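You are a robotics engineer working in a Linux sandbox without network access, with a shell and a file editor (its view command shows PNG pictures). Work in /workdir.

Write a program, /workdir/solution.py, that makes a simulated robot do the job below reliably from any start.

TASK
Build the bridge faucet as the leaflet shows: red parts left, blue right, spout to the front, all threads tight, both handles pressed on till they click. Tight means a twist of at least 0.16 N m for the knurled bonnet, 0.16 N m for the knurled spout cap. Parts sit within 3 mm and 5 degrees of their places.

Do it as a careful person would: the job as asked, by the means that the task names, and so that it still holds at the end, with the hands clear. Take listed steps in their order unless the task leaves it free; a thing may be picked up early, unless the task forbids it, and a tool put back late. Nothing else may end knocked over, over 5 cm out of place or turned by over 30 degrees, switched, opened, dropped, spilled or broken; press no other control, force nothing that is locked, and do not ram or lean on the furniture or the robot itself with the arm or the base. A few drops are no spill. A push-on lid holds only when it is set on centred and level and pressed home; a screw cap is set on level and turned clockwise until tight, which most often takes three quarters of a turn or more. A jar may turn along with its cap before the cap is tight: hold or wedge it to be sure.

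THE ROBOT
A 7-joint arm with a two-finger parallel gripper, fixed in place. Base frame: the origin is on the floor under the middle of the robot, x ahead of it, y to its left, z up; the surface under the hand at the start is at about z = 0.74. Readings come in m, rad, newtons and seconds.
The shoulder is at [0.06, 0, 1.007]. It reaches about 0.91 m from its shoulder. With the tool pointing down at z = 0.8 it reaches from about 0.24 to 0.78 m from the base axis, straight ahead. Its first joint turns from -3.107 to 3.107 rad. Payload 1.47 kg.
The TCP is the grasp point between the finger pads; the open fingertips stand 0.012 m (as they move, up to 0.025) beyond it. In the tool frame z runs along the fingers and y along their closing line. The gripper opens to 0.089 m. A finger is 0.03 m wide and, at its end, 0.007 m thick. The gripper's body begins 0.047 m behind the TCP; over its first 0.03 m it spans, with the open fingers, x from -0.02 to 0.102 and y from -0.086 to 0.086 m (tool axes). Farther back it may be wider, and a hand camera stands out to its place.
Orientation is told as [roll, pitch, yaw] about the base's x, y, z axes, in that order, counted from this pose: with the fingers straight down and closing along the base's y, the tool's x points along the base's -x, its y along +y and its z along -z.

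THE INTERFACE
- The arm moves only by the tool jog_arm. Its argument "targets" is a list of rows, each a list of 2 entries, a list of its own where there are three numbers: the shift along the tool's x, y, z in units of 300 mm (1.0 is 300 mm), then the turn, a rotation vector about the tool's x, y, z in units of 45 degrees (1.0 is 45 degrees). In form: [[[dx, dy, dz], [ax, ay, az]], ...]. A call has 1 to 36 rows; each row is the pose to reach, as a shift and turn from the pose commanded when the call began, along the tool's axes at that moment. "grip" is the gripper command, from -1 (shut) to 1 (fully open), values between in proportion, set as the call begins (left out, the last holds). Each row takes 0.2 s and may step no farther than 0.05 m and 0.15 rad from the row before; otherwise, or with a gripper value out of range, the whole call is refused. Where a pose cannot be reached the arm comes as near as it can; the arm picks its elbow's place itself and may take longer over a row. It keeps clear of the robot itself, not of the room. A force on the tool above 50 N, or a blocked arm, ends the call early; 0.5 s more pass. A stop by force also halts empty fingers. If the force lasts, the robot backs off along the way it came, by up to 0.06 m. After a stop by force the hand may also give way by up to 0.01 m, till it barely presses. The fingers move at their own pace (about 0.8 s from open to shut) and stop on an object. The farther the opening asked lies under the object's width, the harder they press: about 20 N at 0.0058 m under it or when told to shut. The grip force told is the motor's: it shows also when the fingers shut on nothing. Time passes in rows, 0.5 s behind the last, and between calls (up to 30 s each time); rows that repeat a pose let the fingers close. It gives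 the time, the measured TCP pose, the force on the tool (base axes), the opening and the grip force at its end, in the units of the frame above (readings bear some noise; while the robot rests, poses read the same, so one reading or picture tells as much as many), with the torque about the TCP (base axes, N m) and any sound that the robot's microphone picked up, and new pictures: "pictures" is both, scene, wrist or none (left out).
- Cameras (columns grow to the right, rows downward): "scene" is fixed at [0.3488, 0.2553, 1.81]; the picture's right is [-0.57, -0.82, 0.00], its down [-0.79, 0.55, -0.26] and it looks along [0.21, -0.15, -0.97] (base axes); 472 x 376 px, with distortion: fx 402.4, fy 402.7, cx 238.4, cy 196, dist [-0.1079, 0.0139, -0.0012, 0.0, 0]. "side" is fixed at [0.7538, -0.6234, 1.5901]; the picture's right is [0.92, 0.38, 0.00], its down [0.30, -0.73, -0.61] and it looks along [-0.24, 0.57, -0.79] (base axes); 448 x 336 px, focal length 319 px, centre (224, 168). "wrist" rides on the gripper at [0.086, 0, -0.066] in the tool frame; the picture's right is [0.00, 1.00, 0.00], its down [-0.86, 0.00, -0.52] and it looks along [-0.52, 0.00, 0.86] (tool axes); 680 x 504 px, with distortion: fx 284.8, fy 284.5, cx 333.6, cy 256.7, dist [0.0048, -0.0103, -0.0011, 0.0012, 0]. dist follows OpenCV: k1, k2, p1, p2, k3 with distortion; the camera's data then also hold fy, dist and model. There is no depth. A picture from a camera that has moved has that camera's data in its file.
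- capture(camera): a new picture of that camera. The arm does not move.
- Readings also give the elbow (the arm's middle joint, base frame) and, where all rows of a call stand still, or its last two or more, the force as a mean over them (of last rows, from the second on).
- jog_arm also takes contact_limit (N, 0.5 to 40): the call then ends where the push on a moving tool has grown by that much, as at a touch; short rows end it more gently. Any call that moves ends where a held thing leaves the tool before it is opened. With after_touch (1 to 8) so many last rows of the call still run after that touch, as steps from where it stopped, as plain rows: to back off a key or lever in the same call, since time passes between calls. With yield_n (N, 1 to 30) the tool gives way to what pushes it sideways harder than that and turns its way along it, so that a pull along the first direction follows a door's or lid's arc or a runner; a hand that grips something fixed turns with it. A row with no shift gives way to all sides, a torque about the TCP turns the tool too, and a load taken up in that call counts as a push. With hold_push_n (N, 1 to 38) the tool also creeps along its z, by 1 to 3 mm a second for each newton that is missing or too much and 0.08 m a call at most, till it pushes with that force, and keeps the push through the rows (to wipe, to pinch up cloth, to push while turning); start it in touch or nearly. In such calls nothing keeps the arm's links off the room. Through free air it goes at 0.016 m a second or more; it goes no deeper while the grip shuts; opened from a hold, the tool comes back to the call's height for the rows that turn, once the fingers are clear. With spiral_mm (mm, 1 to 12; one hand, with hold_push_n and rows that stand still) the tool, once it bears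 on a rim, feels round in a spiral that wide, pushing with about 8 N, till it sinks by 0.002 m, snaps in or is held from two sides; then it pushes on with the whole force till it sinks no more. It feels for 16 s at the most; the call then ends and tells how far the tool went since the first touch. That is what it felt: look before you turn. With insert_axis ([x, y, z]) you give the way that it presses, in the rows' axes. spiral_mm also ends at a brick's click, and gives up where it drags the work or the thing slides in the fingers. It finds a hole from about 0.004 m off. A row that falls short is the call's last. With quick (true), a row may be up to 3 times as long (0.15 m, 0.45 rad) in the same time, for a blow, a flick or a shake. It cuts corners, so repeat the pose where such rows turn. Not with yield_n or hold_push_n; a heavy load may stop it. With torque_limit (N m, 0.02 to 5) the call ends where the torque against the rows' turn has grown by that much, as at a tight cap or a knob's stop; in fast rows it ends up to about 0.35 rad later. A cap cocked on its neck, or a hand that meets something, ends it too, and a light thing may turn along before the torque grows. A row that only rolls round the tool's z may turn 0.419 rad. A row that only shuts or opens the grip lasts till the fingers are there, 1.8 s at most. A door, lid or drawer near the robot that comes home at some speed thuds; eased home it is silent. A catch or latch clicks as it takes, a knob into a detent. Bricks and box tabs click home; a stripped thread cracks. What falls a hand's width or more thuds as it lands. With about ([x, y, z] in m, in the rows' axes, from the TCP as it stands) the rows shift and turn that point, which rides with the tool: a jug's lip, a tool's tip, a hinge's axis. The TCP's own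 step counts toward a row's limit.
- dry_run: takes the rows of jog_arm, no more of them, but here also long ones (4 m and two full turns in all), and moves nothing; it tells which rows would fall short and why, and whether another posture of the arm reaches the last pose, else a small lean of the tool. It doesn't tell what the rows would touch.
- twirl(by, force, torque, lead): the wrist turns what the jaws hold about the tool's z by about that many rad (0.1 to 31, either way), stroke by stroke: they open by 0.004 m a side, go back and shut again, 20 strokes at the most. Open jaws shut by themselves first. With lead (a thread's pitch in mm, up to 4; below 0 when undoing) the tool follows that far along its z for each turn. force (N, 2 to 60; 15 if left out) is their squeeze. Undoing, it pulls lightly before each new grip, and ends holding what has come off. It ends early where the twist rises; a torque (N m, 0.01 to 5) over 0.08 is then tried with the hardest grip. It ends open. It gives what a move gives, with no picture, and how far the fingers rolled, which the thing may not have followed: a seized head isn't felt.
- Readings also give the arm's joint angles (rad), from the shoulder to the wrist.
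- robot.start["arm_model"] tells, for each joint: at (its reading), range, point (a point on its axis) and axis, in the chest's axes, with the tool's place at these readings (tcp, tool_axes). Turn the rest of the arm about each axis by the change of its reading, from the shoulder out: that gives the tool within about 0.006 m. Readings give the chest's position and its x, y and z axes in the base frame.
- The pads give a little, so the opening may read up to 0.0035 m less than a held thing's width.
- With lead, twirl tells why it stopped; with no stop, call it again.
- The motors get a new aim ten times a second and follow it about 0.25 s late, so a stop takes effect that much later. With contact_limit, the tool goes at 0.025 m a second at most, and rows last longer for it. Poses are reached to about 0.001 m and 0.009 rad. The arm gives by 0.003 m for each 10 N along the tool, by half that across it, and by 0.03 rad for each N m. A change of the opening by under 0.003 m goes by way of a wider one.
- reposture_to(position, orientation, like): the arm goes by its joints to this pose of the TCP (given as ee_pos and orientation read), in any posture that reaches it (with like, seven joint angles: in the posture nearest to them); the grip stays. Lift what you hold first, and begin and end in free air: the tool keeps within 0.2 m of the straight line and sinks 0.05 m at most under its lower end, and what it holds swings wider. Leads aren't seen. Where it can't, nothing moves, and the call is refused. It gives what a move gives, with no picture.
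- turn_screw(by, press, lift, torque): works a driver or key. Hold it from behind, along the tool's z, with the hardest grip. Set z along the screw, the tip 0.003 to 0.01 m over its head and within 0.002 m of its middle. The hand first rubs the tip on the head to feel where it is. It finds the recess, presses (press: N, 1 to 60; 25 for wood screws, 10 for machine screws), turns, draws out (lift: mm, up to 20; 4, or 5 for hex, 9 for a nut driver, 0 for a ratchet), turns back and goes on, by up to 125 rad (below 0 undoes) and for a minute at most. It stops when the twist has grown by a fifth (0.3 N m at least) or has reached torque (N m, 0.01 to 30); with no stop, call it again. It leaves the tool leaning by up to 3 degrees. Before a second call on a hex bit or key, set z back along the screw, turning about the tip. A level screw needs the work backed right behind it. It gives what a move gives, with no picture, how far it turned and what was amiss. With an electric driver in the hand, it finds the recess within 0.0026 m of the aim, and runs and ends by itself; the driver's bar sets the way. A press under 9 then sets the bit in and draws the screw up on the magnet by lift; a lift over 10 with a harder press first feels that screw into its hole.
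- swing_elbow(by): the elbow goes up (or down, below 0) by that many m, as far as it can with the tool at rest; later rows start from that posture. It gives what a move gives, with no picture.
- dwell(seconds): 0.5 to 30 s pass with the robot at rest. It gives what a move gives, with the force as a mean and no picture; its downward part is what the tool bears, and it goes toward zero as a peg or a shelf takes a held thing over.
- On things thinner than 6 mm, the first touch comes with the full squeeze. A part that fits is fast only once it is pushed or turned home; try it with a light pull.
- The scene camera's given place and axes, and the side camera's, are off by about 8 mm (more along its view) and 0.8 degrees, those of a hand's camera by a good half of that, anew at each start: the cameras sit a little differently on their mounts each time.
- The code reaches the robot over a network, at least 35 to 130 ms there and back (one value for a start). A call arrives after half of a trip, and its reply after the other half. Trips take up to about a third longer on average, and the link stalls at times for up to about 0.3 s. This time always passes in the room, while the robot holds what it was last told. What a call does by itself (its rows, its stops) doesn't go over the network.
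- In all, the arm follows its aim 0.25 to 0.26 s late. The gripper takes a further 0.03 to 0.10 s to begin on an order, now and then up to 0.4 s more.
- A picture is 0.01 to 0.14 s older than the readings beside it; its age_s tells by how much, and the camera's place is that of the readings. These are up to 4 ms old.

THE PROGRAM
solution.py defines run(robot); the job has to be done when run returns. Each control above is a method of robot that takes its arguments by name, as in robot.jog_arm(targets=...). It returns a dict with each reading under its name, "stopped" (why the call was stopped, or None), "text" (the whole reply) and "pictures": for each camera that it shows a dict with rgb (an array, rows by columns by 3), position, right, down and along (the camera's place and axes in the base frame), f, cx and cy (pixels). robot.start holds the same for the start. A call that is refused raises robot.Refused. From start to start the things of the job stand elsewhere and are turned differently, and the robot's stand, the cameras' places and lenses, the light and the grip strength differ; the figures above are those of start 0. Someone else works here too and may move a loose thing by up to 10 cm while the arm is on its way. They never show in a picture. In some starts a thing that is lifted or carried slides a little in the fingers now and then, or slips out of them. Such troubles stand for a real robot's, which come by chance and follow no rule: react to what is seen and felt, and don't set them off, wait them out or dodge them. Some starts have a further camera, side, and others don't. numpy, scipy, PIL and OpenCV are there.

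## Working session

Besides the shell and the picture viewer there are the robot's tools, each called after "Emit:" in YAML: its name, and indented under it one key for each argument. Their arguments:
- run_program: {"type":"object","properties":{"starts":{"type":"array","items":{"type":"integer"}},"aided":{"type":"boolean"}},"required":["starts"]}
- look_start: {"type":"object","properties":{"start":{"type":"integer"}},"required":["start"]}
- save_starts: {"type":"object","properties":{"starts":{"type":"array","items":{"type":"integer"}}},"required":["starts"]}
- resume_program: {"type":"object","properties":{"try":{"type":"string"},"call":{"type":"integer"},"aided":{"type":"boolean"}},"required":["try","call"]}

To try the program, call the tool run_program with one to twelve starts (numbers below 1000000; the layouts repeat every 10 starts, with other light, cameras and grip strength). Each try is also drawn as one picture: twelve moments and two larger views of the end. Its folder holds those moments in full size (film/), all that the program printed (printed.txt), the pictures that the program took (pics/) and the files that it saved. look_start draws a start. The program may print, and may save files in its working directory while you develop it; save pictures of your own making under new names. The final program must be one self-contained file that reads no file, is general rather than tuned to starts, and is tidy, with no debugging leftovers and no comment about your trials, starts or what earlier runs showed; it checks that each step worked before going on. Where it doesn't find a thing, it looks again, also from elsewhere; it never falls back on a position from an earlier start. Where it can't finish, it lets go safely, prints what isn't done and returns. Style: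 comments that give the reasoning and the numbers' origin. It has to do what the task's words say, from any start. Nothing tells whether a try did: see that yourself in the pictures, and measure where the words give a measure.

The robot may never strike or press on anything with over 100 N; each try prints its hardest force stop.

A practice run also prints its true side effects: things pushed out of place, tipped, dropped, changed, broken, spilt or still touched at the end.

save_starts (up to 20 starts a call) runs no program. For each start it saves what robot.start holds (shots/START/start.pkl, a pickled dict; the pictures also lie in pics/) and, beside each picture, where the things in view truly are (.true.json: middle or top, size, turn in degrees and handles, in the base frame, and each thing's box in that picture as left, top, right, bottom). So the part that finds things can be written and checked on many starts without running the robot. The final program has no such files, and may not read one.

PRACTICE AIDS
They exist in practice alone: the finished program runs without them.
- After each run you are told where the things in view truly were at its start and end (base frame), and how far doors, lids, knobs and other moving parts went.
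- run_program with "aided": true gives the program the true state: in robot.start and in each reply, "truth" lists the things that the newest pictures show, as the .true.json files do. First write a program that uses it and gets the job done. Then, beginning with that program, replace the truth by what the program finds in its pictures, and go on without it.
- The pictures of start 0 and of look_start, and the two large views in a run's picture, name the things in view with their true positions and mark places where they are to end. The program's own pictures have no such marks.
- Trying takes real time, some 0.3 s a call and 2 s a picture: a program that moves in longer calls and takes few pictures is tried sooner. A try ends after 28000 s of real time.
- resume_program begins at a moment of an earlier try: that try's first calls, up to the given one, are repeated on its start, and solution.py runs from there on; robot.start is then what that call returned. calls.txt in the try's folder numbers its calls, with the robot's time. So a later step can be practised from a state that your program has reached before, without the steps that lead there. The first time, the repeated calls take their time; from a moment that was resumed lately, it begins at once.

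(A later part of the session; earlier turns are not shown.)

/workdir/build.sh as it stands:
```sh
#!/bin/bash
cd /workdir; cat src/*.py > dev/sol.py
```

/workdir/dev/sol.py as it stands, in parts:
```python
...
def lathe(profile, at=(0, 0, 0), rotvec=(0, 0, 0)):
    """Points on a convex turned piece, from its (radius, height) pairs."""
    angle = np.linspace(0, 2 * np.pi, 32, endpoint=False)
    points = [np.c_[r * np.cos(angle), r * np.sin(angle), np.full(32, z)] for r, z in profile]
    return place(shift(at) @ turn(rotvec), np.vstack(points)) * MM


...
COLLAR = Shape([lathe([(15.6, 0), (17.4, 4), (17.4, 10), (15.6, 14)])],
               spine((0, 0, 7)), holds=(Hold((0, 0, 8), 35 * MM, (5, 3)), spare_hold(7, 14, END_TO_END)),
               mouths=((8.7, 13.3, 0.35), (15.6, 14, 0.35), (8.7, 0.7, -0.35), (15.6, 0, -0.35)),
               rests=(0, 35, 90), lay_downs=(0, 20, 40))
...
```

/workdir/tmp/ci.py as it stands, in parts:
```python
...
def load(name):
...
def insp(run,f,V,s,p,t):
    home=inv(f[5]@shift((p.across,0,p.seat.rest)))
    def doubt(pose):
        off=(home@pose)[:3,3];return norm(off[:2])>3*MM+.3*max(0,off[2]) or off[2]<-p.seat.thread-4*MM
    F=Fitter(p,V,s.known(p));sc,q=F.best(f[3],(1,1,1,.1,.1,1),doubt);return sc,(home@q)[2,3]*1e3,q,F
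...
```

```bash
cd /workdir && cat src/5_planner.py
```

```text
# ---------------------------------------------------------------- planning

BALL = unit(np.array([way for way in itertools.product((-2, -1, 0, 1, 2), repeat=3) if max(map(abs, way)) == 2]))
NOTHING = np.zeros((0, 3))


@dataclass
class Access:
    """A way down to a working pose."""
    joints: np.ndarray          # the posture at its top, in free air
    path: list                  # tool poses from there down


@dataclass
class Errand:
    """How a part is picked up, and where it goes from there."""
    hold: Hold
    grip: np.ndarray
    there: Access
    onward: Access
    to_seat: bool


class Planner:
    """Finds poses and ways that keep the hand, its load and the arm over the height map."""

    def __init__(self, scene, chain, part=None):
        self.scene, self.chain, self.part = scene, chain, part
        self.heights = scene.heights(part)
        self.tight, self.roomy = (cv2.dilate(self.heights, FINE.disc(margin * MM)) for margin in (2, 8))
        # For fast moves, and a little more for their ends, which are reached only to a millimetre or two.
        self.wide = cv2.dilate(self.roomy, FINE.disc(6 * MM)) + np.float32(14 * MM)
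        self.wider = cv2.dilate(self.wide, FINE.disc(8 * MM)) + np.float32(8 * MM)

    @staticmethod
    def clearance(heights, points):
        return (points[:, 2] - heights[FINE.index(points)]).min()

    def hand_fits(self, pose, hold, heights):
        """The fingertips may come within 1 mm; each 20 mm up the hand keeps 1 mm more off."""
        for width in (hold.width, hold.opening):
            hand = hand_points(width)
            spare = MM + (fingertip(width) - hand[:, 2:]) / 20
            if self.clearance(heights, place(pose, hand) - spare * Z) < 0:
                return False
        return True

    def air(self, joints, points):
        """Clearance for a fast move of these points on the tool, and of forearm and wrist (55 mm balls)."""
        tool, pivots, _ = self.chain.forward(joints)
        spine = np.vstack([np.linspace(pivots[3], pivots[5], 6), place(tool, [-0.25 * Z, -0.21 * Z])])
        links = (spine[:, None] + 0.05 * BALL).reshape(-1, 3)
        return self.clearance(self.wide, np.vstack([links, place(tool, points)]))

    def route(self, start, goal, points):
        """Postures between which the joints can go straight: the direct way, or the lowest over things."""
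        def above(joints, height):
            pose = self.chain.forward(joints)[0]
            for ease in np.linspace(0, 1, 8):       # high up the reach is shorter
                way = Z * max(0, height - pose[2, 3]) - 0.1 * ease * outward(pose[:3, 3])
                raised = self.chain.follow(lean_out(shift(way) @ pose, 0.6 * ease), joints)
                if raised is not None:
                    return raised
            return joints

        def routes():
            yield [goal]
            for height in self.scene.table + np.array([0.15, 0.22, 0.29, 0.36, 0.43]):
                up, down = above(start, height), above(goal, height)
                yield from ([up, goal], [down, goal], [up, down, goal])
            yield [up, self.chain.solve(HOME), down, goal]

        for route in routes():
            if all(self.air(joints, points) > 0 for a, b in zip([start] + route, route)
                   for joints in np.linspace(a, b, int(abs(b - a).max() / 0.03) + 2)):
                return route
        raise NoWay("no free way for the arm")

    def viewpoints(self, target, distance, count, mount, shuffle):
        """Postures that see the target from well different sides, unhidden if that can be."""
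        options = []
        for roll, lean, farther in itertools.product(np.arange(-2.8, 2.9, 0.4), (0, 0.25, 0.5, -0.3), (0, 0.05, 0.1, 0.17)):
            pose = pointing_down(target, lean, roll)
            eye = pose @ mount
            ray = eye[:3, :3] @ unit(np.array([0, -0.15, 1]))       # a little ahead of the fingertips
            pose = shift(target - ray * (distance + farther) - eye[:3, 3]) @ pose
            if self.clearance(self.wider, place(pose, hand_points(WIDE_OPEN))) > 0.01:
                hidden = self.clearance(self.heights, target - ray * np.arange(0.03, distance, 0.004)[:, None]) < 0
                options.append((0.1 * abs(roll) + abs(lean) + 6 * farther + 1.5 * hidden + shuffle(), ray, pose))
        chosen = []
        while options and len(chosen) < count:
            options.sort(key=lambda option: -option[0] - sum(4 * ramp(option[1] @ ray, 0.65, 1) for ray, _ in chosen))
            _, ray, pose = options.pop()
            joints = self.chain.solve(pose)
            if joints is not None and self.air(joints, NOTHING) > 0:
                chosen.append((ray, joints))
        return sorted((joints for _, joints in chosen), key=lambda joints: joints[6])

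    def access(self, pose, hold, grip, straight):
        """The way down to the part, or with it, whose last stretch is plumb; None if there is none."""
        if not self.hand_fits(pose, hold, self.tight):
            return None
        joints = self.chain.solve(pose)
        if joints is None or self.air(joints, NOTHING) < 0:
            return None
        hand, load = place(pose, hand_points(hold.opening)), place(pose @ inv(grip), self.part.shape.points)
        rise = max(straight + 8 * MM, load[:, 2].max() + 22 * MM - hand[:, 2].min())
        plumb = shift(Z * straight) @ pose
        joints = self.chain.follow(plumb, joints)
        if joints is None:
            return None
        for lean in (0, 0.1, 0.2, 0.3):
            top = lean_out(shift(Z * (rise + 0.05 * lean)) @ pose, lean)
            top[2, 3] -= min(0, self.clearance(self.wider, place(top @ inv(pose), np.vstack([hand, load]))))
            posture = self.chain.follow(top, joints)
            if (posture is not None and self.air(posture, NOTHING) > 5 * MM
                    and all(self.hand_fits(step, hold, self.tight) for step in line(plumb, top, 0.02))):
                return Access(posture, [top, plumb, pose])
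        return None

    @staticmethod
    def cramped(pose):
        """From 0 to 1 as the wrist comes so near the arm's foot that the elbow is all but folded."""
        return ramp(-norm((place(pose, -0.25 * Z) - SHOULDER)[:2]), -0.33, -0.24)

    def awkwardness(self, pose):
        """Least with the fingers down or leaning away, and the last joint in mid-range."""
        away = outward(pose[:3, 3])
        return ((tilt_of(-pose) / (40 * DEG)) ** 2 - 0.3 * pose[:3, 2] @ away - 0.2 * pose[:3, 0] @ away
                + 4 * self.cramped(pose))

    def first_access(self, poses, hold, grip, straight):
        poses = sorted((pose for pose in poses if self.cramped(pose) < 1),
                       key=lambda pose: self.awkwardness(pose) - 0.5 * self.hand_fits(pose, hold, self.roomy))
        return next(filter(None, (self.access(pose, hold, grip, straight) for pose in poses)), None)

    def to_seat(self, hold, grip):
        part = self.part
        seat = self.scene.seat_of(part, part.seat.rest)
        if not hold.for_fitting or tilt_of(-grip) > 95 * DEG:
            return None
        return self.first_access([seat @ spin @ grip for spin in part.shape.spins], hold, grip,
                                 part.seat.top + 5 * MM - part.seat.rest)

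    @cached_property
    def free_spots(self):
        return list(self.scene.free_spots(self.part))

    def to_table(self, hold, grip, lying):
        """A way to lay the part down on a free spot, tilted as in the given pose."""
        if tilt_of(-lying @ grip) > 72 * DEG:
            return None
        for spot in self.free_spots:
            poses = [self.scene.lay(self.part.shape, turn(Z * heading * DEG) @ turn(rotvec_of(lying)), spot) @ grip
                     for heading in range(0, 360, 45)]
            if access := self.first_access(poses, hold, grip, 0.02):
                return access
        return None

    def grips(self, hold):
        """Every grip in which the hand touches the part with its pads alone, and its demerit."""
        boxes = np.array(finger_boxes(hold.width + 3 * MM) + PALM + CAMERA_BOXES)
        for slant, edge, depth in itertools.product(range(-150, 151, 10) if hold.turned != END_TO_END else [0],
                                                    (0, -9 * MM, 9 * MM), hold.depths):
            grip = hold.grip(slant * DEG, edge, depth)
            points = place(shift(-3 * MM * Z) @ inv(grip), self.part.shape.points)[:, None]
            if not ((points > boxes.min(1)) & (points < boxes.max(1))).all(2).any():
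                yield grip, (slant / 40) ** 2 + abs(slant) / 60 + 60 * abs(edge) + 0.6 * hold.depths.index(depth)

    def pick(self, shuffle):
        """The best way to take the part straight to its seat, else to the table in a better pose,
        else to a freer spot."""
        part, options = self.part, []
        pose = part.pose
        if not part.shape.period:       # so that one of the spins has a level closing line
            level = np.cross(Z, pose[:3, 2] + 0.001 * outward(part.middle))
            pose = pose @ turn(Z * (heading_of(level @ pose[:3, :3]) - np.pi / 2))
        for wide in part.shape.holds:
            narrow = replace(wide, slack=6 * MM)
            for (grip, demerit), spin in itertools.product(self.grips(wide), part.shape.spins):
                tool = pose @ spin @ grip
                if tilt_of(-tool) < 70 * DEG and abs(tool[2, 1]) < 0.55 and self.hand_fits(tool, narrow, self.tight):
                    hold = wide if self.hand_fits(tool, wide, self.tight) else narrow
                    cost = (demerit + self.awkwardness(tool) + abs(tool[2, 1]) + shuffle() + 1.5 * (hold is narrow)
                            - 0.8 * self.hand_fits(tool, hold, self.roomy))
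                    options.append((cost, hold, grip, tool))
        options.sort(key=lambda option: option[0])
        # It may stand on a 34 mm peg or in a 14 mm holder.
        straight = 0.04 if part.shape in (SPOUT, COLLAR) else 0.02
        if part.fitted:
            straight = max(0.02, self.scene.table + part.seat.top + 8 * MM - pose[2, 3])
        reach = lru_cache(None)(lambda index: self.access(options[index][3], *options[index][1:3], straight))

        def lying(grip, tool, tilt):
            """Turned about the closing line, to the side on which the hand leans least."""
            if tilt == "as it is":
                return tool @ inv(grip)
            return min((turn(grip[:3, 1] * sign * tilt * DEG) for sign in (1, -1)), key=lambda way: (way @ grip)[2, 2])

        tilts = [tilt for tilt in part.shape.lay_downs if tilt == 0 or tilt * DEG < tilt_of(pose) - 0.2]
        for tilt in ["seat", *tilts, "as it is"]:
            tried = set()
            for index, (_, hold, grip, tool) in enumerate(options):
                if id(grip) not in tried and reach(index):
                    tried.add(id(grip))
                    if onward := (self.to_seat(hold, grip) if tilt == "seat"
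                                  else self.to_table(hold, grip, lying(grip, tool, tilt))):
                        return Errand(hold, grip, reach(index), onward, tilt == "seat")
        raise Trouble("no way to grip it")

    def strokes(self):
        """The access to the start of the longest free clockwise stroke, up to 165 degrees, and its angle."""
        part, hold, step = self.part, self.part.shape.holds[0], 15 * DEG
        seat = self.scene.seat_of(part, part.seat.rest - part.seat.thread)
        best = (0, None)
        for slant in np.array([0, 10, -10, 20, -20, 30, -30]) * DEG:
            grip = hold.grip(slant)
            starts = sorted((seat @ spin @ grip for spin in part.shape.spins),
                            key=lambda pose: self.awkwardness(turn(-Z * np.pi / 2, seat[:3, 3]) @ pose))
            for start in starts:
                access = self.access(start, hold, grip, 0.02)
                joints, count = access and access.joints, 0
                while joints is not None and count < 12:
                    pose = turn(-Z * step * count, seat[:3, 3]) @ start
                    before, joints = joints, self.chain.follow(pose, joints)
                    if (joints is None or count and abs(joints - before)[:3].max() > 0.1
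                            or not self.hand_fits(pose, hold, self.tight) or self.air(joints, NOTHING) < 0):
                        break
                    best = max(best, (step * count, access), key=lambda pair: pair[0])
                    count += 1
            if best[0] > 40 * DEG:
                return best[::-1]
        raise Trouble("no room to turn it")
```

```bash
cd /workdir && sed -n 1,260p src/6_task.py
```

```text
# ---------------------------------------------------------------- the job

HOME = pointing_down(np.array([0.33, 0, 1.15]))
# Bearing, distance and height from the base, and lean: six overlapping views of the table,
# from well above the tallest thing on it.
SURVEY = [pointing_down(np.array([SHOULDER[0] + far * np.cos(bearing), far * np.sin(bearing), height]), lean)
          for bearing, far, height, lean in ((0, 0.42, 1.1, 0.5), (-0.65, 0.48, 1.08, 0.5), (-0.35, 0.66, 1.06, 0.35),
                                             (0, 0.66, 1.06, 0.35), (0.35, 0.66, 1.06, 0.35), (0.65, 0.48, 1.08, 0.5))]
MATCH = 0.6                     # a true outline scores 0.7 and more, a chance one about 0.35
FAINT_MATCH = 0.5               # for what is far off, or stands before brass
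TWIST = 0.19                    # N m: the 0.16 asked for, and 2.5 times the noise of a mean of three readings
TOUCH = 0.6                     # N: five times the noise of a weighing
GIVE = 0.4 * MM                 # how far the held spout's sleeve springs for each N, as measured
ATTEMPTS = 6
# Where a part catches on a rim it is tried again in rings, spaced by about the fits' play.
PECKS = [radius * MM * np.array([np.sin(angle), -np.cos(angle), 0]) for radius, count in ((0, 2), (0.8, 5), (1.6, 8))
         for angle in 2.4 * np.arange(count)]


def parts_list():
    """The parts in the leaflet's order, with the heights of their seats as measured on the faucet."""
    def seat(top, entry, rest, push, thread=0):
        return Seat(top * MM, entry * MM, rest * MM, push, thread * MM)

    sides = (("left", "red", -0.1), ("right", "blue", 0.1))
    return [*(Part(f"{colour} cartridge", CARTRIDGE, colour, x, seat(118, 118, 97, 4)) for _, colour, x in sides),
            *(Part(f"{side} bonnet", BONNET, "brass", x, seat(171, 141, 112, 4, 4.5)) for side, _, x in sides),
            Part("collar", COLLAR, "white", 0, seat(178, 166, 112, 3)),
            Part("spout", SPOUT, "brass", 0, seat(178, 166, 126, 2)),
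            Part("spout cap", CAP, "brass", 0, seat(178, 178, 171, 6, 3.8)),
            *(Part(f"{colour} handle", HANDLE, colour, x, seat(171, 171, 153, 6)) for _, colour, x in sides)]


@dataclass
class Load:
    """What the fingers hold."""
    part: Part
    hold: Hold
    grip: np.ndarray            # the tool's pose in the part's frame


class Builder:
    def __init__(self, robot):
        self.arm, self.scene, self.load = Arm(robot), Scene(parts_list()), None
        self.random, self.attempt = np.random.default_rng(0), 0

    # ---- moving

    def planner(self, but=None):
        return Planner(self.scene, self.arm.chain, but)

    def check(self, stopped):
        if self.load and abs(self.arm.width - self.load.hold.width) > 5 * MM:
            raise Trouble("it slipped in the fingers or out of them")
        if stopped:
            raise Trouble(f"a move ended early: {stopped}")

    def rise(self, planner, points):
        """Feels its way up, and if that doesn't do also inwards, till these points on the tool are in free air."""
        arm = self.arm
        for inwards in (0, 0.03, 0.06):
            if (lack := -planner.air(arm.joints, points)) >= 0:
                way = Z * min(lack + 6 * MM, 0.2) - inwards * outward(arm.pose[:3, 3])
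                self.check(arm.feel([shift(way) @ arm.pose], 12))

    def travel(self, joints, opening=None):
        """Goes to a posture through free air: with its load, or else with the fingers opened so wide."""
        arm, load = self.arm, self.load
        planner, points = self.planner(load and load.part), hand_points(opening or load.hold.width)
        if load:
            points = np.vstack([points, place(inv(load.grip), load.part.shape.points)])
        self.rise(planner, points)
        if opening and abs(arm.width - opening) > 1.5 * MM:
            arm.open_to(opening)
        for posture in planner.route(arm.joints, joints, points):
            self.check(arm.carry(posture) if load else arm.repose(posture))

    # ---- looking

    def views_from(self, postures):
        """With the fingers wide open, out of the picture. Two views do if one can't be got to."""
        views = []
        for joints in postures:
            with suppress(NoWay):
                self.travel(joints, WIDE_OPEN)
                views.append(self.arm.look())
        if len(views) < 2:
            raise Trouble("no place to look from")
        return views

    def survey(self):
        return self.views_from(self.arm.chain.solve(pose) for pose in SURVEY)

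    def close_views(self, shape, pose):
        """From as near as the whole thing is seen well; from four sides for the body, which all fits rest on."""
        distance, count = {BODY: (0.3, 4), SPOUT: (0.26, 3)}.get(shape, (0.2, 3))
        return self.views_from(self.planner().viewpoints(place(pose, shape.middle), distance, count,
                                                         self.arm.mount, self.shuffle))

    def shuffle(self):
        """Added to the cost of each choice, so that a new attempt doesn't repeat the last one."""
        return 0.3 * self.attempt * self.random.random()

    def learn_scene(self):
        arm, scene = self.arm, self.scene
        views = self.survey()
        arm.camera.wood = wood_of(views)
        arm.calibrate(views)
        loose = [part for part in scene.parts if not part.fitted]
        for part in loose:
            part.pose = None
        close = self.close_views(BODY, scene.find_body(views))
        heights = arm.calibrate(views + close)[:, 2]
        scene.table = np.median(heights[abs(heights - scene.table) < 8 * MM])
        score, pose = Fitter(scene.body, close).best([scene.find_body(views)], UPRIGHT)
        if score < FAINT_MATCH:
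            raise Trouble("the faucet body was not found")
        pose[2, 3] = scene.table
        scene.move_body(pose)
        scene.map_ground(views)
        # Large and plain things first, so that what they explain can't mislead the rest.
        for part in sorted(loose, key=lambda part: (SPOUT, HANDLE, CARTRIDGE, BONNET, CAP, COLLAR).index(part.shape)):
            part.pose = next((pose for score, pose in scene.candidates(part, views) if score > MATCH), None)
        scene.map_pegs(views)

    def measure_body(self):
        """The slab stands loose: it can creep under a twist, or be moved by someone."""
        body = self.scene.body
        fitter = Fitter(body, self.close_views(BODY, body.pose), self.scene.known(body))
        score, pose = fitter.best([body.pose], RESTING)
        if score < MATCH or abs(place(pose, SLAB) - place(body.pose, SLAB)).max() > 8 * MM:
            self.learn_scene()
        else:
            self.scene.move_body(pose)

    def confirm(self, part, pose):
        """Looks closely at a loose part where it should be, and forgets that place if it isn't there."""
        part.pose = pose
        try:
            views = self.close_views(part.shape, pose)
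        finally:
            part.pose = None
        others = [] if part.shape is SPOUT else self.scene.ways_to_lie(part.shape, place(pose, part.shape.middle))
        score, pose = self.scene.fit_loose(part, views, [pose, *others])
        if score > MATCH:
            part.pose = pose
        return views

    def locate(self, part):
        """Looks where the part was last seen, then round about, then all over the table."""
        nearby = self.confirm(part, part.pose) if part.pose is not None else []
        for look in (lambda: nearby, self.survey):
            if part.pose is None and (views := look()):
                for score, pose in self.scene.candidates(part, views)[:3]:
                    if part.pose is None and score > FAINT_MATCH:
                        self.confirm(part, pose)
        if part.pose is None:
            self.inspect(part)      # it may have fallen onto its own seat

    def inspect(self, part):
        """Looks at a part on the faucet; gives how high over its rest it is."""
        scene, seat = self.scene, part.seat
        guesses = [scene.seat_of(part, height) for height in np.arange(seat.rest, seat.top + 5 * MM, 5 * MM)]
        if part.fitted:
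            guesses.insert(0, part.pose)
        part.pose, part.fitted = guesses[0], True
        views = self.close_views(part.shape, part.pose)
        home = inv(scene.seat_of(part, seat.rest))

        def doubt(pose):
            """The faucet's own brass has like outlines, beside the seat and under it."""
            off = (home @ pose)[:3, 3]
            return norm(off[:2]) > 3 * MM + 0.3 * max(0, off[2]) or off[2] < -seat.thread - 4 * MM

        fitter = Fitter(part, views, scene.known(part))
        score, pose = fitter.best(guesses, (1, 1, 1, 0.1, 0.1, 1), doubt)
        if score < (FAINT_MATCH if part.shape in (COLLAR, CAP) else MATCH):
            # It may hang askew on the top of its seat, where it would stand out clearly.
            score, pose = fitter.best([guesses[-2] @ turn(Z * angle) @ turn(0.4 * X) @ turn(-Z * angle)
                                       for angle in range(6)], doubt=doubt)
            if score < 0.8:
                part.pose, part.fitted = None, False
                raise Trouble("it is not to be seen")
        part.pose = pose
        return (home @ pose)[2, 3]

    def measure_grip(self, grip, drops=(0, -3, 3, 6, 9, 13)):
        """Finds how the load has moved in the fingers since it had this grip."""
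        arm, load = self.arm, self.load
        view = arm.look()
        self.check(None)
        expected, points = arm.pose @ inv(grip), load.part.shape.points
        pose = Fitter(load.part, [view], held=True).in_hand(expected, drops)
        moved = norm(view.project(place(pose, points)) - view.project(place(expected, points)), axis=1).max()
        # One view is no surer than the grip as it was planned: to 1 px on the spout, 3 px on small parts.
        load.grip = inv(pose) @ arm.pose if moved > (1 if load.part.shape is SPOUT else 3) else grip

    @property
    def height(self):
        """Of the load's underside over the table."""
        return (self.arm.pose @ inv(self.load.grip))[2, 3] - self.scene.table

    # ---- handling

    def pinch(self, part, hold, pose):
        """Shuts the fingers, centred to half a millimetre so that they don't drag the part."""
        self.arm.steer(np.zeros(3), pose[:3, 3], 0.5 * MM)
        self.arm.open_to(0)
        if abs(self.arm.width - hold.width) > 4 * MM:       # the pads give by up to 3.5 mm
            if part.fitted:
                part.pose, part.fitted = None, False
            raise Trouble("the fingers missed it")

    def grasp(self, part):
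        """Takes hold of the part; gives the errand that this begins."""
        arm, errand = self.arm, self.planner(part).pick(self.shuffle)
        _, plumb, pose = errand.there.path
        self.travel(errand.there.joints, errand.hold.opening)
        if not part.fitted:
            fitter = Fitter(part, [arm.look()], self.scene.known(part))
            if fitter.score(fitter.refine(part.pose, (3, 2, 2), RESTING)) < 0.4 and fitter.views[0].shows(part.middle):
                raise Trouble("it is no longer there")
        self.check(arm.feel([plumb, shift(2 * MM * Z) @ pose]))
        self.pinch(part, errand.hold, pose)
        part.pose = pose @ inv(errand.grip)
        miss = inv(pose) @ arm.pose     # the pads take out what lies along their closing line
        self.load = Load(part, errand.hold, errand.grip @ shift(miss[:3, 3] * (1, 0, 1)) @ turn(rotvec_of(miss) * Y))
        return errand

    def fetch(self, part):
        """Picks the part up and takes it to its seat, or to where it can be gripped better."""
        errand = self.grasp(part)
        top, plumb, pose = errand.there.path
        part.fitted = False
        if tilt_of(part.pose) < 5 * DEG:        # it sags on its peg, and would bind there
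            upright = turn(np.cross(part.pose[:3, 2], Z), place(part.pose, 17 * MM * Z))
            pose, plumb = upright @ pose, plumb @ inv(pose) @ upright @ pose
        self.check(self.arm.feel([shift(MM * Z) @ pose, plumb, top], 12))
        (self.put_on if errand.to_seat else self.lay_down)(errand.onward)

    def lay_down(self, access):
        top, plumb, pose = access.path
        self.travel(access.joints)
        self.check(self.arm.feel([plumb]))
        self.arm.feel([shift(-3 * MM * Z) @ pose], 3, 2 * MM)
        self.let_go([plumb, top])

    def let_go(self, way_up):
        arm, load, self.load = self.arm, self.load, None
        load.part.pose = arm.pose @ inv(load.grip)
        arm.open_to(load.hold.opening)
        self.check(arm.feel(way_up))

    def aim(self, height):
        """The tool's pose that has the load upright on its seat's axis, turned as little as can be."""
        part, grip = self.load.part, self.load.grip
        seat = self.scene.seat_of(part, height)
        spin = spin_of(inv(seat) @ self.arm.pose @ inv(grip))
```

```bash
cd /workdir && sed -n 260,520p src/6_task.py; cat dev/hooks.py; cat tmp/ci.py; cat dev/rv.py
```

```text
        spin = spin_of(inv(seat) @ self.arm.pose @ inv(grip))
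        if part.shape.period:
            spin -= wrap(spin, part.shape.period)
        return seat @ turn(Z * spin) @ grip

    def put_on(self, access):
        """Sets the load on its seat and lets go once it is home, or so far on that it can only slide home."""
        arm, load = self.arm, self.load
        part, seat = load.part, load.part.seat
        planner = self.planner(part)
        self.measure_grip(load.grip)
        access = planner.to_seat(load.hold, load.grip) or access
        self.travel(access.joints)
        self.measure_grip(load.grip)
        if not planner.hand_fits(self.aim(seat.rest + 4 * MM), load.hold, planner.heights):
            raise Trouble("its seat can't be reached in this grip")
        self.check(arm.feel([self.aim(seat.top + 5 * MM)]))
        arm.heard = ""
        if not (self.ease_on if part.shape is SPOUT else self.peck_on)():
            raise Trouble("it keeps catching on the way to its seat")
        part.fitted = True
        self.let_go([shift(Z * (access.path[1][2, 3] - access.path[2][2, 3])) @ arm.pose, access.path[0]])

    def centre(self, pose):
        """Nudges the load's foot to where it is at this pose of the tool, well within the fits' play."""
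        foot = inv(self.load.grip)[:3, 3]
        self.arm.steer(foot, place(pose, foot), 0.3 * MM)

    def peck_on(self):
        """Lowers the load, again a little aside each time that it catches; gives whether it got on."""
        seat, carried = self.load.part.seat, self.load.grip
        for count, peck in enumerate(PECKS):
            self.lower(self.scene.body.pose[:3, :3] @ peck)
            self.check(None)
            if self.height < seat.rest + MM or count > 1 and self.height < (seat.rest + seat.entry) / 2:
                return True
            self.arm.feel([shift(4 * MM * Z) @ self.arm.pose], 12)
            self.measure_grip(carried, (0, -3, 3, 6))
        return False

    def lower(self, peck):
        """Lowers the load along its seat's axis, aimed so far aside, for as long as it gets on."""
        arm, seat = self.arm, self.load.part.seat
        if self.height > seat.entry:
            pose = shift(peck) @ self.aim(seat.entry + 2 * MM)
            if arm.feel([shift(2 * MM * Z) @ pose], seat.push, 2 * MM):
                return
            self.centre(pose)
        before = np.inf
        while seat.rest + MM < self.height < before - MM:
            before = self.height
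            aside = peck if before > seat.entry else peck / 3
            arm.feel([shift(aside) @ self.aim(max(before - 8 * MM, seat.rest - 2 * MM))], seat.push, MM)
            if self.height > seat.entry - 2 * MM:
                return

    def ease_on(self):
        """As peck_on, for the spout. A touch makes it pivot in the fingers, the sleeve to the back,
        so it is aimed a little to the front, and centred anew by feel if it catches."""
        arm, seat = self.arm, self.load.part.seat
        weight, centred = arm.weigh(3), False
        for count, peck in enumerate(PECKS):
            # The sleeve has five times as much play on the stud as on the riser under it.
            self.sink(self.scene.body.pose[:3, :3] @ (peck * (0 if centred else 5) - 0.4 * MM * Y), weight)
            # The camera looks along the sleeve, so its height is known only to 4 mm.
            if self.height < seat.rest + 4 * MM or count > 1 and self.height < (seat.rest + seat.entry) / 2:
                return True
            self.check(arm.feel([shift(Z * (max(0, seat.entry - self.height) + 5 * MM)) @ arm.pose], 12))
            centred = self.feel_stud(weight)
            if not centred:
                self.measure_grip(self.load.grip)
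        return False

    def sink(self, aside, weight):
        """Lowers the spout step by step, giving way to the side, till the faucet keeps taking some of its
        weight. A contact stop would come too late: the spout pivots at 2.5 N."""
        arm, seat, foot = self.arm, self.load.part.seat, inv(self.load.grip)[:3, 3]
        pose = shift(aside) @ self.aim(self.height - MM)
        arm.jog(line(arm.pose, pose, 2 * MM, 0.02))
        axis, caught = place(pose, foot), 0
        for _ in range(120):
            push, here = arm.weigh() - weight, place(arm.pose, foot)
            # Further down, friction on the riser takes some weight too.
            caught = caught + 1 if push[2] > (TOUCH if self.height > seat.entry - 5 * MM else seat.push) else 0
            if caught > 3 or self.height < seat.rest - 4 * MM:
                return
            step = (axis - here) / 3        # a single miss is mostly the arm's coarse steps
            if norm(push[:2]) > TOUCH:
                step = np.clip(GIVE * push, -MM, MM)
                axis = here + step
            self.check(arm.nudge((*step[:2], 0 if caught else -1.2 * MM)))

    def feel_stud(self, weight):
        """Nudges the sleeve from side to side against the stud. Midway between the touches it is on the
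        riser's axis, which tells how it has pivoted. Gives False if the stud isn't inside it."""
        arm, load, body = self.arm, self.load, self.scene.body.pose
        pose, foot = arm.pose, inv(load.grip)[:3, 3]

        def play(way):
            arm.nudge((pose - arm.pose)[:3, 3])
            for _ in range(15):
                self.check(arm.nudge(0.7 * MM * way))
                push = (weight - arm.weigh()) * (1, 1, 0)
                if norm(push) > TOUCH and push @ way > 0:
                    return (place(arm.pose, foot) - place(pose, foot) - GIVE * push) @ way
            return None

        for way in -body[:3, [1, 0, 1]].T:
            if (forth := play(way)) is None or (back := play(-way)) is None:
                return False
            pose = shift(way * (forth - back) / 2) @ pose
        held = pose @ inv(load.grip)
        pinch, closing = place(held, np.array(load.hold.centre) * MM), pose[:3, 1]
        off, swing = np.array([body[:3, 3] - held[:3, 3], np.cross(closing, held[:3, 3] - pinch)]) * (1, 1, 0)
        angle = off @ swing / (swing @ swing)
        load.grip = inv(shift(off - angle * swing) @ turn(angle * closing, pinch) @ held) @ pose
        return True

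    # ---- the steps

    def install(self, part):
        """Till it is seen on its seat; a part that lies badly takes a round or two to turn over."""
        for _ in range(6):
            if not part.fitted:
                self.locate(part)
            if part.fitted and self.inspect(part) < 2 * MM:
                return
            later = self.scene.parts[self.scene.parts.index(part) + 1:]
            if any(other.fitted and other.across == part.across for other in later):
                raise Trouble("it doesn't look seated, but other parts are on top of it")
            self.fetch(part)
        raise Trouble("it does not get onto its seat")

    def tighten(self, axis, room):
        """Turns on by at most room, in steps so small that the twist can be read; gives the most that held.
        The pads slip at 0.2 to 0.3 N m, so the thread can't be stripped."""
        arm, twists, best = self.arm, [], 0
        for _ in range(min(50, int(room / 0.015))):
            arm.jog([turn(-Z * 0.015, axis) @ arm.pose])
            twists.append(arm.reading["wrist_torque"][2])
            best = max(best, sum(twists[-3:]) / 3)
            if best > 1.2 * TWIST or len(twists) > 15 and best < 0.06:      # tight, or still running free
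                break
        return best

    def screw(self, part):
        """Turns a part down its thread, stroke by stroke, till it is felt to be tight and seen to be down."""
        self.install(part)
        arm, hold = self.arm, part.shape.holds[0]
        access, angle = self.planner(part).strokes()
        top, plumb, start = access.path
        axis = self.scene.seat_of(part, 0)[:3, 3]
        pitch = part.seat.thread / (6 * np.pi)      # per radian
        self.travel(access.joints, hold.opening)
        self.check(arm.feel([plumb]))
        turned, twists = 0, [0, 0]
        # A twist that is only just enough must be felt twice. The thread has three turns.
        while twists[-1] < 1.2 * TWIST and twists[-2] < TWIST and turned < 10 * np.pi:
            pose = shift(Z * max(0, part.seat.thread - pitch * turned)) @ start
            self.check(arm.feel([pose]))
            self.pinch(part, hold, pose)
            pose = arm.pose
            # Half again the pitch keeps a light push on the thread. It runs at about 0.03 N m, so 0.14 is its end.
            if arm.jog([shift(-Z * 1.5 * pitch * a) @ turn(-Z * a, axis) @ pose for a in steps(0, angle, 0.1)],
                       torque_limit=0.14):
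                twists = sorted([*twists, self.tighten(axis, angle - abs(spin_of(arm.pose @ inv(pose))))])
            done = abs(spin_of(arm.pose @ inv(pose)))
            turned += max(done, 0.5)
            arm.open_to(hold.opening)
            self.check(arm.jog([turn(-Z * a, axis) @ pose for a in steps(done, 0, 0.13)]))
        self.check(arm.feel([plumb, top]))
        self.measure_body()
        if twists[-1] < TWIST or self.inspect(part) > 2 * MM - part.seat.thread:
            raise Trouble(f"it did not screw down tight ({twists[-1]:.2f} N m)")

    def press(self, part):
        """A handle most often clicks as it is set on; else it is gripped again and pushed harder."""
        self.install(part)
        if "snap" not in self.arm.heard:
            top, plumb, pose = self.grasp(part).there.path
            self.arm.feel([shift(-6 * MM * Z) @ pose], 12, MM)
            self.let_go([plumb, top])
            if "snap" not in self.arm.heard and self.inspect(part) > 0.7 * MM:
                raise Trouble("it did not click")

    def swivel(self, part):
        """The spout turns freely on its riser. 2.5 degrees would put its middle 3 mm off, so half that is let be."""
        for allowed in np.array([1.2, 1.2, 1.8, 2.4]) * DEG:
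            self.install(part)
            off = spin_of(inv(self.scene.body.pose) @ part.pose)
            if abs(off) < allowed:
                return
            top, plumb, _ = self.grasp(part).there.path
            axis, pose = self.scene.body.pose[:3, 3], self.arm.pose
            way = [turn(-Z * angle, axis) for angle in steps(0, off, 0.05)]
            self.check(self.arm.feel([swing @ pose for swing in way]))
            self.arm.steer(np.zeros(3), (way[-1] @ pose)[:3, 3], 0.5 * MM)
            self.let_go([way[-1] @ plumb, way[-1] @ top])
        raise Trouble("it does not stay pointing to the front")

    def recover(self):
        """Empties the hand without dropping anything: on a free spot, or else on what is under it."""
        arm, load = self.arm, self.load
        arm.jog([arm.pose] * 3)         # time for the fingers to shut, if the load has left them
        if load and not load.part.fitted and arm.width > 4 * MM:
            load.hold = replace(load.hold, width=round(arm.width, 3))
            with suppress(Trouble):
                if access := self.planner(load.part).to_table(load.hold, load.grip, load.part.pose):
                    self.lay_down(access)
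        if self.load and arm.width < 4 * MM:
            self.load, load.part.fitted = None, False
            load.part.pose = self.scene.lay(load.part.shape, np.eye(4), arm.pose[:3, 3])
        elif self.load:
            arm.feel([shift(-Z * self.height) @ arm.pose], 3)
            self.let_go([shift(0.03 * Z) @ arm.pose])
        elif arm.reading["gripper_force"] > 2:
            arm.open_to(arm.width + 8 * MM)

    def persist(self, name, step):
        """Tries a step several times; gives whether it worked."""
        for self.attempt in range(ATTEMPTS):
            try:
                if self.attempt:
                    self.recover()
                    if self.scene.body.pose is not None:
                        self.measure_body()
                step()
                return True
            except Trouble as trouble:
                print(f"{name}: {trouble}")
        return False

    def build(self):
        ways = {BONNET: self.screw, CAP: self.screw, HANDLE: self.press, SPOUT: self.swivel}
        plan = {"finding the parts": self.learn_scene}
        plan.update((part.name, partial(ways.get(part.shape, self.install), part)) for part in self.scene.parts)
        plan["last look at the spout"] = plan["spout"]
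        left = list(itertools.dropwhile(lambda name: self.persist(name, plan[name]), plan))
        try:
            self.recover()
            self.travel(self.arm.chain.solve(HOME), WIDE_OPEN)
        except Trouble as trouble:
            print(f"moving clear: {trouble}")
        print(f"Not done: {', '.join(left)}." if left else "The faucet is built.")


def run(robot):
    Builder(robot).build()


# ================= dev hooks (not part of the final program)
import pickle as _pk, time as _time, traceback as _tb, os as _os
np.set_printoptions(suppress=True, linewidth=250, precision=3)
_LOG = open('log.txt', 'w'); _S = SimpleNamespace(n=0, pic=0, truth=[], b=None, t0=_time.time(), ov=0)
def _log(*a): print(*a, file=_LOG, flush=True)
def _mm(v): return (np.asarray(v) * 1e3).round(1)
_TN = {'red cartridge': 'red cartridge', 'blue cartridge': 'blue cartridge', 'left bonnet': 'knurled bonnet', 'right bonnet': 'knurled bonnet', 'collar': 'porcelain collar', 'spout': 'swan neck spout', 'spout cap': 'knurled spout cap', 'red handle': 'hot handle', 'blue handle': 'cold handle', 'faucet body': 'faucet body on its granite slab'}
def _err(part, pose):
    P = np.vstack([part.shape.points, SLAB]) if part.shape is BODY else part.shape.points
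    c = place(pose, (P.min(0) + P.max(0)) / 2); T = [t for t in _S.truth if t['name'] == _TN[part.name]]
    o = f'at {_mm(pose[:3,3]-[0,0,.74])} tilt {tilt_of(pose)/DEG:.1f}'
    if not T: return o
    t = min(T, key=lambda t: norm(c - t['centre']))
    return o + f" TRUTH d{_mm(c-t['centre'])} tilt {t['tilt']}" + (f" dyaw {wrap(heading_of(pose[:,0])-t['yaw']*DEG,part.shape.period)/DEG:.1f}" if part.shape.period else '')
def _draw(v, shape, pose, size=260):
    P, n, o = outline(shape, pose, v)
    if len(P) < 3: return np.zeros((size, size, 3), np.uint8)
    u = v.project(P); c = (u.min(0) + u.max(0)) / 2; k = size / (np.ptp(u, axis=0).max() * 1.5 + 10)
    M = np.array([[k, 0, size / 2 - k * c[0]], [0, k, size / 2 - k * c[1]]]); im = cv2.warpAffine(v.rgb, M, (size, size), flags=cv2.INTER_CUBIC)
    for q in u * k + M[:, 2]: cv2.circle(im, tuple((q * 16).astype(int).tolist()), 12, (0, 255, 0), -1, cv2.LINE_AA, 4)
    return im
def _wrap(cls, name):
    def deco(f):
        old = getattr(cls, name); setattr(cls, name, lambda self, *a, **k: f(old, self, *a, **k))
    return deco
@_wrap(Arm, 'call')
def _(old, s, control, **k):
    r = old(s, control, **k); l = s.reading; _S.n += 1
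    if l.get('pictures') and 'truth' in l: _S.truth = l['truth']
    _log(f"    #{_S.n} {l['time_s']} {control[:4]}{len(k.get('targets',''))}", {a: (round(b, 2) if isinstance(b, float) else b) for a, b in k.items() if a not in ('targets', 'position', 'orientation', 'like')} or '', _mm(s.pose[:3, 3] - [0, 0, .74]), 'F', l.get('mean force', l['wrist_force']), l['wrist_torque'], 'w', l['width'], l['gripper_force'], 'q357', s.joints[2::2].round(2), ('STOP ' + r[:60]) if r else '', ('HEARD ' + str(l['heard'])) if l.get('heard') else '')
    return r
@_wrap(Arm, 'look')
def _(old, s):
    v = old(s); _S.pic += 1; v.n = _S.pic; _os.makedirs('v', exist_ok=True)
    p = dict(s.reading['pictures']['wrist']); p['rgb'] = cv2.imencode('.png', p['rgb'])[1]
    _pk.dump((p, v.camera.error, v.camera.wood, v.tool, v.width, _S.truth), open(f'v/{v.n}.pkl', 'wb')); return v
@_wrap(Arm, 'steer')
def _(old, s, point, target, *a, **k):
    n = _S.n; r = old(s, point, target, *a, **k); _log('  steer', _S.n - n, _mm(place(s.pose, point) - target)); return r
def _overlay(part, views, pose, tag):
    _os.makedirs('ov', exist_ok=True)
    if views: cv2.imwrite(f'ov/{_S.pic:03d}_{tag}.jpg', np.hstack([_draw(v, part.shape, pose) for v in views[:4]])[..., ::-1])
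@_wrap(Fitter, '__init__')
def _(old, s, part, *a, **k): old(s, part, *a, **k); s.part = part
def _seatinfo(s, pose):
    b = _S.b.scene
    if b.body.pose is not None and s.part.seat:
        rel = inv(b.seat_of(s.part, 0)) @ pose
        if norm(rel[:2, 3]) < .03: return f' seat {_mm(rel[:3,3])}' + (f' spin {wrap(spin_of(rel),s.shape.period)/DEG:.1f}' if s.shape.period else '')
    return ''
@_wrap(Fitter, 'best')
def _(old, s, guesses, *a, **k):
    guesses = list(guesses); sc, pose = old(s, guesses, *a, **k)
    if not s.loose:
        _log(f"  fixed {s.part.name} v{[v.n for v in s.views]} {sc:.2f}", _err(s.part, pose) + _seatinfo(s, pose)); _overlay(s.part, s.views, pose, 'fixed')
        _pk.dump((s.part.name, False, [v.n for v in s.views], guesses, pose, _S.b.scene.body.pose), open('fits.pkl', 'ab'))
    return sc, pose
@_wrap(Fitter, 'in_hand')
def _(old, s, e, *a):
    r = old(s, e, *a); sc, pose = r if isinstance(r, tuple) else (0, r); R = s.views[0].tool[:3, :3]
    _log(f"  held v{s.views[0].n} {sc:.2f}", _err(s.part, pose).split('] ', 1)[1], f'moved {_mm((pose[:3,3]-e[:3,3])@R)} {(rotvec_of(pose@inv(e))@R/DEG)[1]:.1f}' + _seatinfo(s, pose)); _overlay(s.part, s.views, pose, 'held')
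    _pk.dump((s.part.name, True, [v.n for v in s.views], [e], pose, _S.b.scene.body.pose), open('fits.pkl', 'ab'))
    return r
@_wrap(Scene, 'fit_loose')
def _(old, s, part, views, guesses):
    sc, pose = old(s, part, views, guesses); _log(f'  loose {part.name} v{[v.n for v in views]} {sc:.2f}', _err(part, pose))
    if _S.pic > 10: _overlay(part, views, pose, 'loose')
    return sc, pose
@_wrap(Planner, 'pick')
def _(old, s, *a):
    r = old(s, *a); hold, grip, acc, tilt = r.hold, r.grip, r.there, None if r.to_seat else r.onward.path[-1] @ inv(r.grip)
    _log(f'  pick hold {[h.centre for h in s.part.shape.holds].index(hold.centre)}/{hold.slack*1e3:.0f} slant {tilt_of(-grip)/DEG:.0f} grip {_mm(grip[:3,3])} tooltilt {tilt_of(-acc.path[-1])/DEG:.0f} then', tilt if tilt is None else round(tilt_of(tilt) / DEG)); return r
def _trace(name):
    @_wrap(Builder, name)
    def _(old, s, *a, **k):
        _S.b = s; _log(f'{name.upper()} #{_S.n} real {_time.time()-_S.t0:.0f}', *[x.name for x in a if isinstance(x, Part)])
        if name in ('install', 'recover'):
            _os.makedirs('state', exist_ok=True); sc = s.scene
            _pk.dump(dict(arm={k: getattr(s.arm, k) for k in ('offset', 'mount')}, cam=(s.arm.camera.error, s.arm.camera.wood), table=sc.table, maps=[cv2.imencode('.png', (m * 20000).clip(0, 65535).round().astype(np.uint16))[1] for m in (sc.ground, sc.furniture)], parts=[{k: v for k, v in vars(p).items() if k not in ('shape', 'seat')} for p in [sc.body] + sc.parts]), open(f'state/{_S.n}.pkl', 'wb'))
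        try: return old(s, *a, **k)
        except Trouble as t:
            if not hasattr(t, 'told'): t.told = 1; _log('TROUBLE', t)
            raise
        except Exception: _log('CRASH', _tb.format_exc()); raise
for _n in ('learn_scene', 'install', 'locate', 'inspect', 'fetch', 'lay_down', 'put_on', 'screw', 'recover', 'press', 'swivel', 'survey', 'measure_body', 'grasp'):
    if hasattr(Builder, _n): _trace(_n)
@_wrap(Builder, 'tighten')
def _(old, s, *a):
    n = _S.n; r = old(s, *a); _log(f'  tighten {_S.n-n} {r:.2f} grip {s.arm.reading["gripper_force"]}'); return r
@_wrap(Builder, 'feel_stud')
def _(old, s, *a):
    n = _S.n; g = s.load.grip; h = s.height; r = old(s, *a); d = g @ inv(s.load.grip); _log(f'  feel_stud {_S.n-n} {r} h {h*1e3:.1f} moved {_mm(d[:3,3])} {(rotvec_of(d)/DEG).round(1)}'); return r
@_wrap(Builder, 'sink')
def _(old, s, aside, w):
    n = _S.n; r = old(s, aside, w); B = s.scene.body.pose; _log(f'  sink #{n}-{_S.n} aside {_mm(aside@B[:3,:3])[:2]} foot {_mm((inv(B)@s.arm.pose@inv(s.load.grip))[:3,3])} push {((s.arm.reading.get("mean force",w)-w)@B[:3,:3]).round(1)}'); return r
@_wrap(Arm, 'weigh')
def _(old, s, *a):
    r = old(s, *a); b = _S.b
    if b.load: B = b.scene.body.pose; _log(f'    #{_S.n} W {_mm((inv(B)@s.pose@inv(b.load.grip))[:3,3])} {(r@B[:3,:3]).round(1)}')
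    return r
import sys,glob,re; sys.path.insert(0,'/workdir/dev')
from rv import *
def load(name):
  D=[]
  for run in sorted(glob.glob('runs/01[789]*')):
    run=run[5:]
    for f in fits(run):
        if f[1] or not f[0].endswith(name) or len(f[3])==6 and tilt_of(f[3][0])>.3: continue
        V=[view(run,n) for n in f[2]];s,d=state_after(run,f[2][-1]);p=next(p for p in s.parts if p.name==f[0]);p.pose=f[3][0];p.fitted=True
        T=[t for t in V[-1].truth if t['name']==TN[f[0]] and norm(boxmid(p.shape,f[4])-t['centre'])<.012]
        if T: D.append((run,f,V,s,p,T[0]))
  return D
def insp(run,f,V,s,p,t):
    home=inv(f[5]@shift((p.across,0,p.seat.rest)))
    def doubt(pose):
        off=(home@pose)[:3,3];return norm(off[:2])>3*MM+.3*max(0,off[2]) or off[2]<-p.seat.thread-4*MM
    F=Fitter(p,V,s.known(p));sc,q=F.best(f[3],(1,1,1,.1,.1,1),doubt);return sc,(home@q)[2,3]*1e3,q,F
def drawseen(F,q,size=250):
    T=[]
    for e in F.edges(q,4):
        v=e.view;u=v.project(e.points);c=v.project(place(q,F.shape.middle));k=size/(np.ptp(v.project(place(q,F.shape.points)),axis=0).max()*1.4+10)
        M=np.array([[k,0,size/2-k*c[0]],[0,k,size/2-k*c[1]]]);im=cv2.warpAffine(v.rgb,M,(size,size),flags=cv2.INTER_CUBIC)
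        for x,ok in zip(u*k+M[:,2],abs(e.steps[e.strength.argmax(1)])<=1): cv2.circle(im,tuple((x*16).astype(int)),14,(0,255,0) if ok else (255,0,0),-1,cv2.LINE_AA,4)
        T.append(im)
    return (T+[T[0]*0]*3)[:3]
if __name__=='__main__':
    R=sorted([(*insp(*d),d[0]) for d in load(sys.argv[1])],key=lambda r:r[0]);print([(r[4][4:],round(r[0],2),round(r[1],1)) for r in R].__repr__().replace('np.float64',''))
    mont(sum((drawseen(r[3],r[2]) for r in R[:4]),[]),6,'tmp/m.png')
from data import *
def view(run,n):
    p,e,w,tool,width,truth=pickle.load(open(f'/workdir/runs/{run}/v/{n}.pkl','rb'));p['rgb']=cv2.imdecode(p['rgb'],1)
    v=View(p,Camera(e,w),tool,width);v.truth=truth;v.n=n;return v
def fits(run):
    f=open(f'/workdir/runs/{run}/fits.pkl','rb')
    while True:
        try: yield pickle.load(f)
        except EOFError: return
def part(name): return next(p for p in parts_list() if p.name==name)
TN = {'red cartridge': 'red cartridge', 'blue cartridge': 'blue cartridge', 'left bonnet': 'knurled bonnet', 'right bonnet': 'knurled bonnet', 'collar': 'porcelain collar', 'spout': 'swan neck spout', 'spout cap': 'knurled spout cap', 'red handle': 'hot handle', 'blue handle': 'cold handle', 'faucet body': 'faucet body on its granite slab'}
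def state(run,n):
    d=pickle.load(open(f'/workdir/runs/{run}/state/{n}.pkl','rb'));s=Scene(parts_list());s.table=d['table']
    s.ground,s.furniture=[cv2.imdecode(m,-1).astype(np.float32)/20000 for m in d['maps']]
    for p,v in zip([s.body]+s.parts,d['parts']): vars(p).update(v)
    return s,d
def chain(st=1): return Chain(pickle.load(open(f'/workdir/shots/{st}/start.pkl','rb')))
def mm(v): return (np.asarray(v)*1e3).round(1)
import glob,re
_view=view
@lru_cache(None)
def woodof(run): return wood_of([_view(run,n) for n in range(1,7)])
def view(run,n):
    v=_view(run,n)
    if int(run[:3])<20: v.camera.wood=woodof(run)
    return v
def states(run): return sorted(int(g.split('/')[-1][:-4]) for g in glob.glob(f'/workdir/runs/{run}/state/*'))
def callof(run,pic):
    return [int(m) for m in re.findall(r"#(\d+) [^\n]*'pictures'",open(f'/workdir/runs/{run}/log.txt').read())][pic-1]
def state_after(run,pic):
    n=callof(run,pic);S=states(run);return state(run,min([k for k in S if k>=n] or [S[-1]]))
```

```bash
cd /workdir && cat dev/data.py dev/ed.py; cat > tmp/cc.py <<'EOF'
import sys; sys.path.insert(0,'/workdir/tmp')
from ci import *
import ci
D=load('collar')
def setshape(r0,r1,z1=4,top=None):
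    sh=COLLAR
    sh.pieces=[lathe([(r0,0),(r1,z1),(r1,14-z1),(r0,14)])]
    t=top or r0
    sh.mouths=((8.7,13.3,.35),(t,14,.35),(8.7,.7,-.35),(t,0,-.35))
    sh.__dict__.pop('points',None)
for a in [(15.6,17.4),(15.5,18),(16,18),(16.5,18),(16,17.7),(16.5,17.7),(16.5,18.3),(17,18),(16,18,3),(16,18,2)]:
    setshape(*a)
    R=np.array([insp(*d)[:2] for d in D]);print(a,len(R),'score',np.percentile(R[:,0],[0,10,50,100]).round(2),'h',np.percentile(R[:,1],[0,50,100]).round(1),flush=True)
EOF
./build.sh; time python3 tmp/cc.py
```

```text
import sys,pickle,time,os; sys.path.insert(0,'/workdir/dev')
os.environ['OMP_NUM_THREADS']='1';os.environ['OPENBLAS_NUM_THREADS']='1'
from sol import *
from mont import mont
np.set_printoptions(suppress=True,linewidth=200)
MOUNT=shift([.0863,0,-.066]);MOUNT[:3,:3]=np.array([[0,1,0],[-.856,0,-.517],[-.517,0,.856]]).T
STARTS=[10,1,2,3,4,5,6,7,8,9,11,15]
def loadv(st):
    path=f'/workdir/runs/006_start{st}/shots.pkl';S=pickle.load(open(path,'rb'));x=np.load(path+'.cal.npy')
    cam=Camera(shift(x[:3])@turn(x[3:]),wood_of([SimpleNamespace(rgb=s['rgb']) for s in S[:6]]))
    V=[View(s,cam,None,s['width']) for s in S]
    for v in V: v.tool=v.told@inv(MOUNT)
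    T={}
    for v,s in zip(V,S):
        v.tag=s['tag']
        for t in s['truth']: T[(t['name'],round(t['centre'][0],2),round(t['centre'][1],1))]=t
    return V,list(T.values())
def mkparts(): return [Part('faucet body on its granite slab',BODY,'brass'),Part('swan neck spout',SPOUT,'brass'),Part('hot handle',HANDLE,'red'),Part('cold handle',HANDLE,'blue'),Part('red cartridge',CARTRIDGE,'red'),Part('blue cartridge',CARTRIDGE,'blue'),Part('knurled bonnet',BONNET,'brass'),Part('knurled bonnet',BONNET,'brass'),Part('knurled spout cap',CAP,'brass'),Part('porcelain collar',COLLAR,'white')]
def boxmid(shape,pose):
    P=np.vstack([shape.points,SLAB]) if shape is BODY else shape.points
    return place(pose,(P.min(0)+P.max(0))/2)
def err(part,pose,T):
    c=boxmid(part.shape,pose);t=min((t for t in T if t['name']==part.name),key=lambda t:norm(c-t['centre']))
    return ((c-t['centre'])*1e3).round(1),round(tilt_of(pose)/DEG-t['tilt'],1),round(wrap(heading_of(pose[:,0])-t['yaw']*DEG,part.shape.period)/DEG,1) if part.shape.period else 0
def draw(v,shape,pose,size=300):
    P,n,o=outline(shape,pose,v);u=v.project(P);c=(u.min(0)+u.max(0))/2;k=size/(np.ptp(u,axis=0).max()*1.3+10)
    M=np.array([[k,0,size/2-k*c[0]],[0,k,size/2-k*c[1]]]);im=cv2.warpAffine(v.rgb,M,(size,size),flags=cv2.INTER_CUBIC)
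    for q in u*k+M[:,2]: cv2.circle(im,tuple((q*16).astype(int)),14,(0,255,0),-1,cv2.LINE_AA,4)
    return im
import glob
def sub(a,b):
    hits=[f for f in sorted(glob.glob('/workdir/src/*.py')) if a in open(f).read()]
    assert len(hits)==1 and open(hits[0]).read().count(a)==1,(hits,a)
    s=open(hits[0]).read(); open(hits[0],'w').write(s.replace(a,b))
def between(a,z,b):
    "replace from a up to (not including) z"
    hits=[f for f in sorted(glob.glob('/workdir/src/*.py')) if a in open(f).read()]
    assert len(hits)==1,(hits,a)
    s=open(hits[0]).read(); assert s.count(a)==1,a; i=s.index(a); j=s.index(z,i+1) if z else len(s); open(hits[0],'w').write(s[:i]+b+s[j:])
(15.6, 17.4) 25 score [0.41 0.6  0.68 0.81] h [-0.4  0.9  2. ]
(15.5, 18) 25 score [0.49 0.63 0.68 0.84] h [-0.3  0.6  2.4]
(16, 18) 25 score [0.49 0.63 0.7  0.84] h [-0.3  0.6  1.7]
(16.5, 18) 25 score [0.39 0.6  0.67 0.78] h [-0.4  0.7  1.8]
(16, 17.7) 25 score [0.37 0.63 0.7  0.82] h [-0.5  0.7  2.6]
(16.5, 17.7) 25 score [0.35 0.62 0.69 0.8 ] h [-0.5  0.7  3.8]
(16.5, 18.3) 25 score [0.45 0.55 0.66 0.77] h [0.  0.8 1.7]
(17, 18) 25 score [0.31 0.5  0.59 0.75] h [-1.1  0.9  5.3]
(16, 18, 3) 25 score [0.49 0.62 0.7  0.81] h [0.2 0.9 2. ]
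(16, 18, 2) 25 score [0.44 0.53 0.62 0.77] h [0.9 1.6 4.5]
real	2m44.679s
user	2m37.441s
sys	0m1.295s
```

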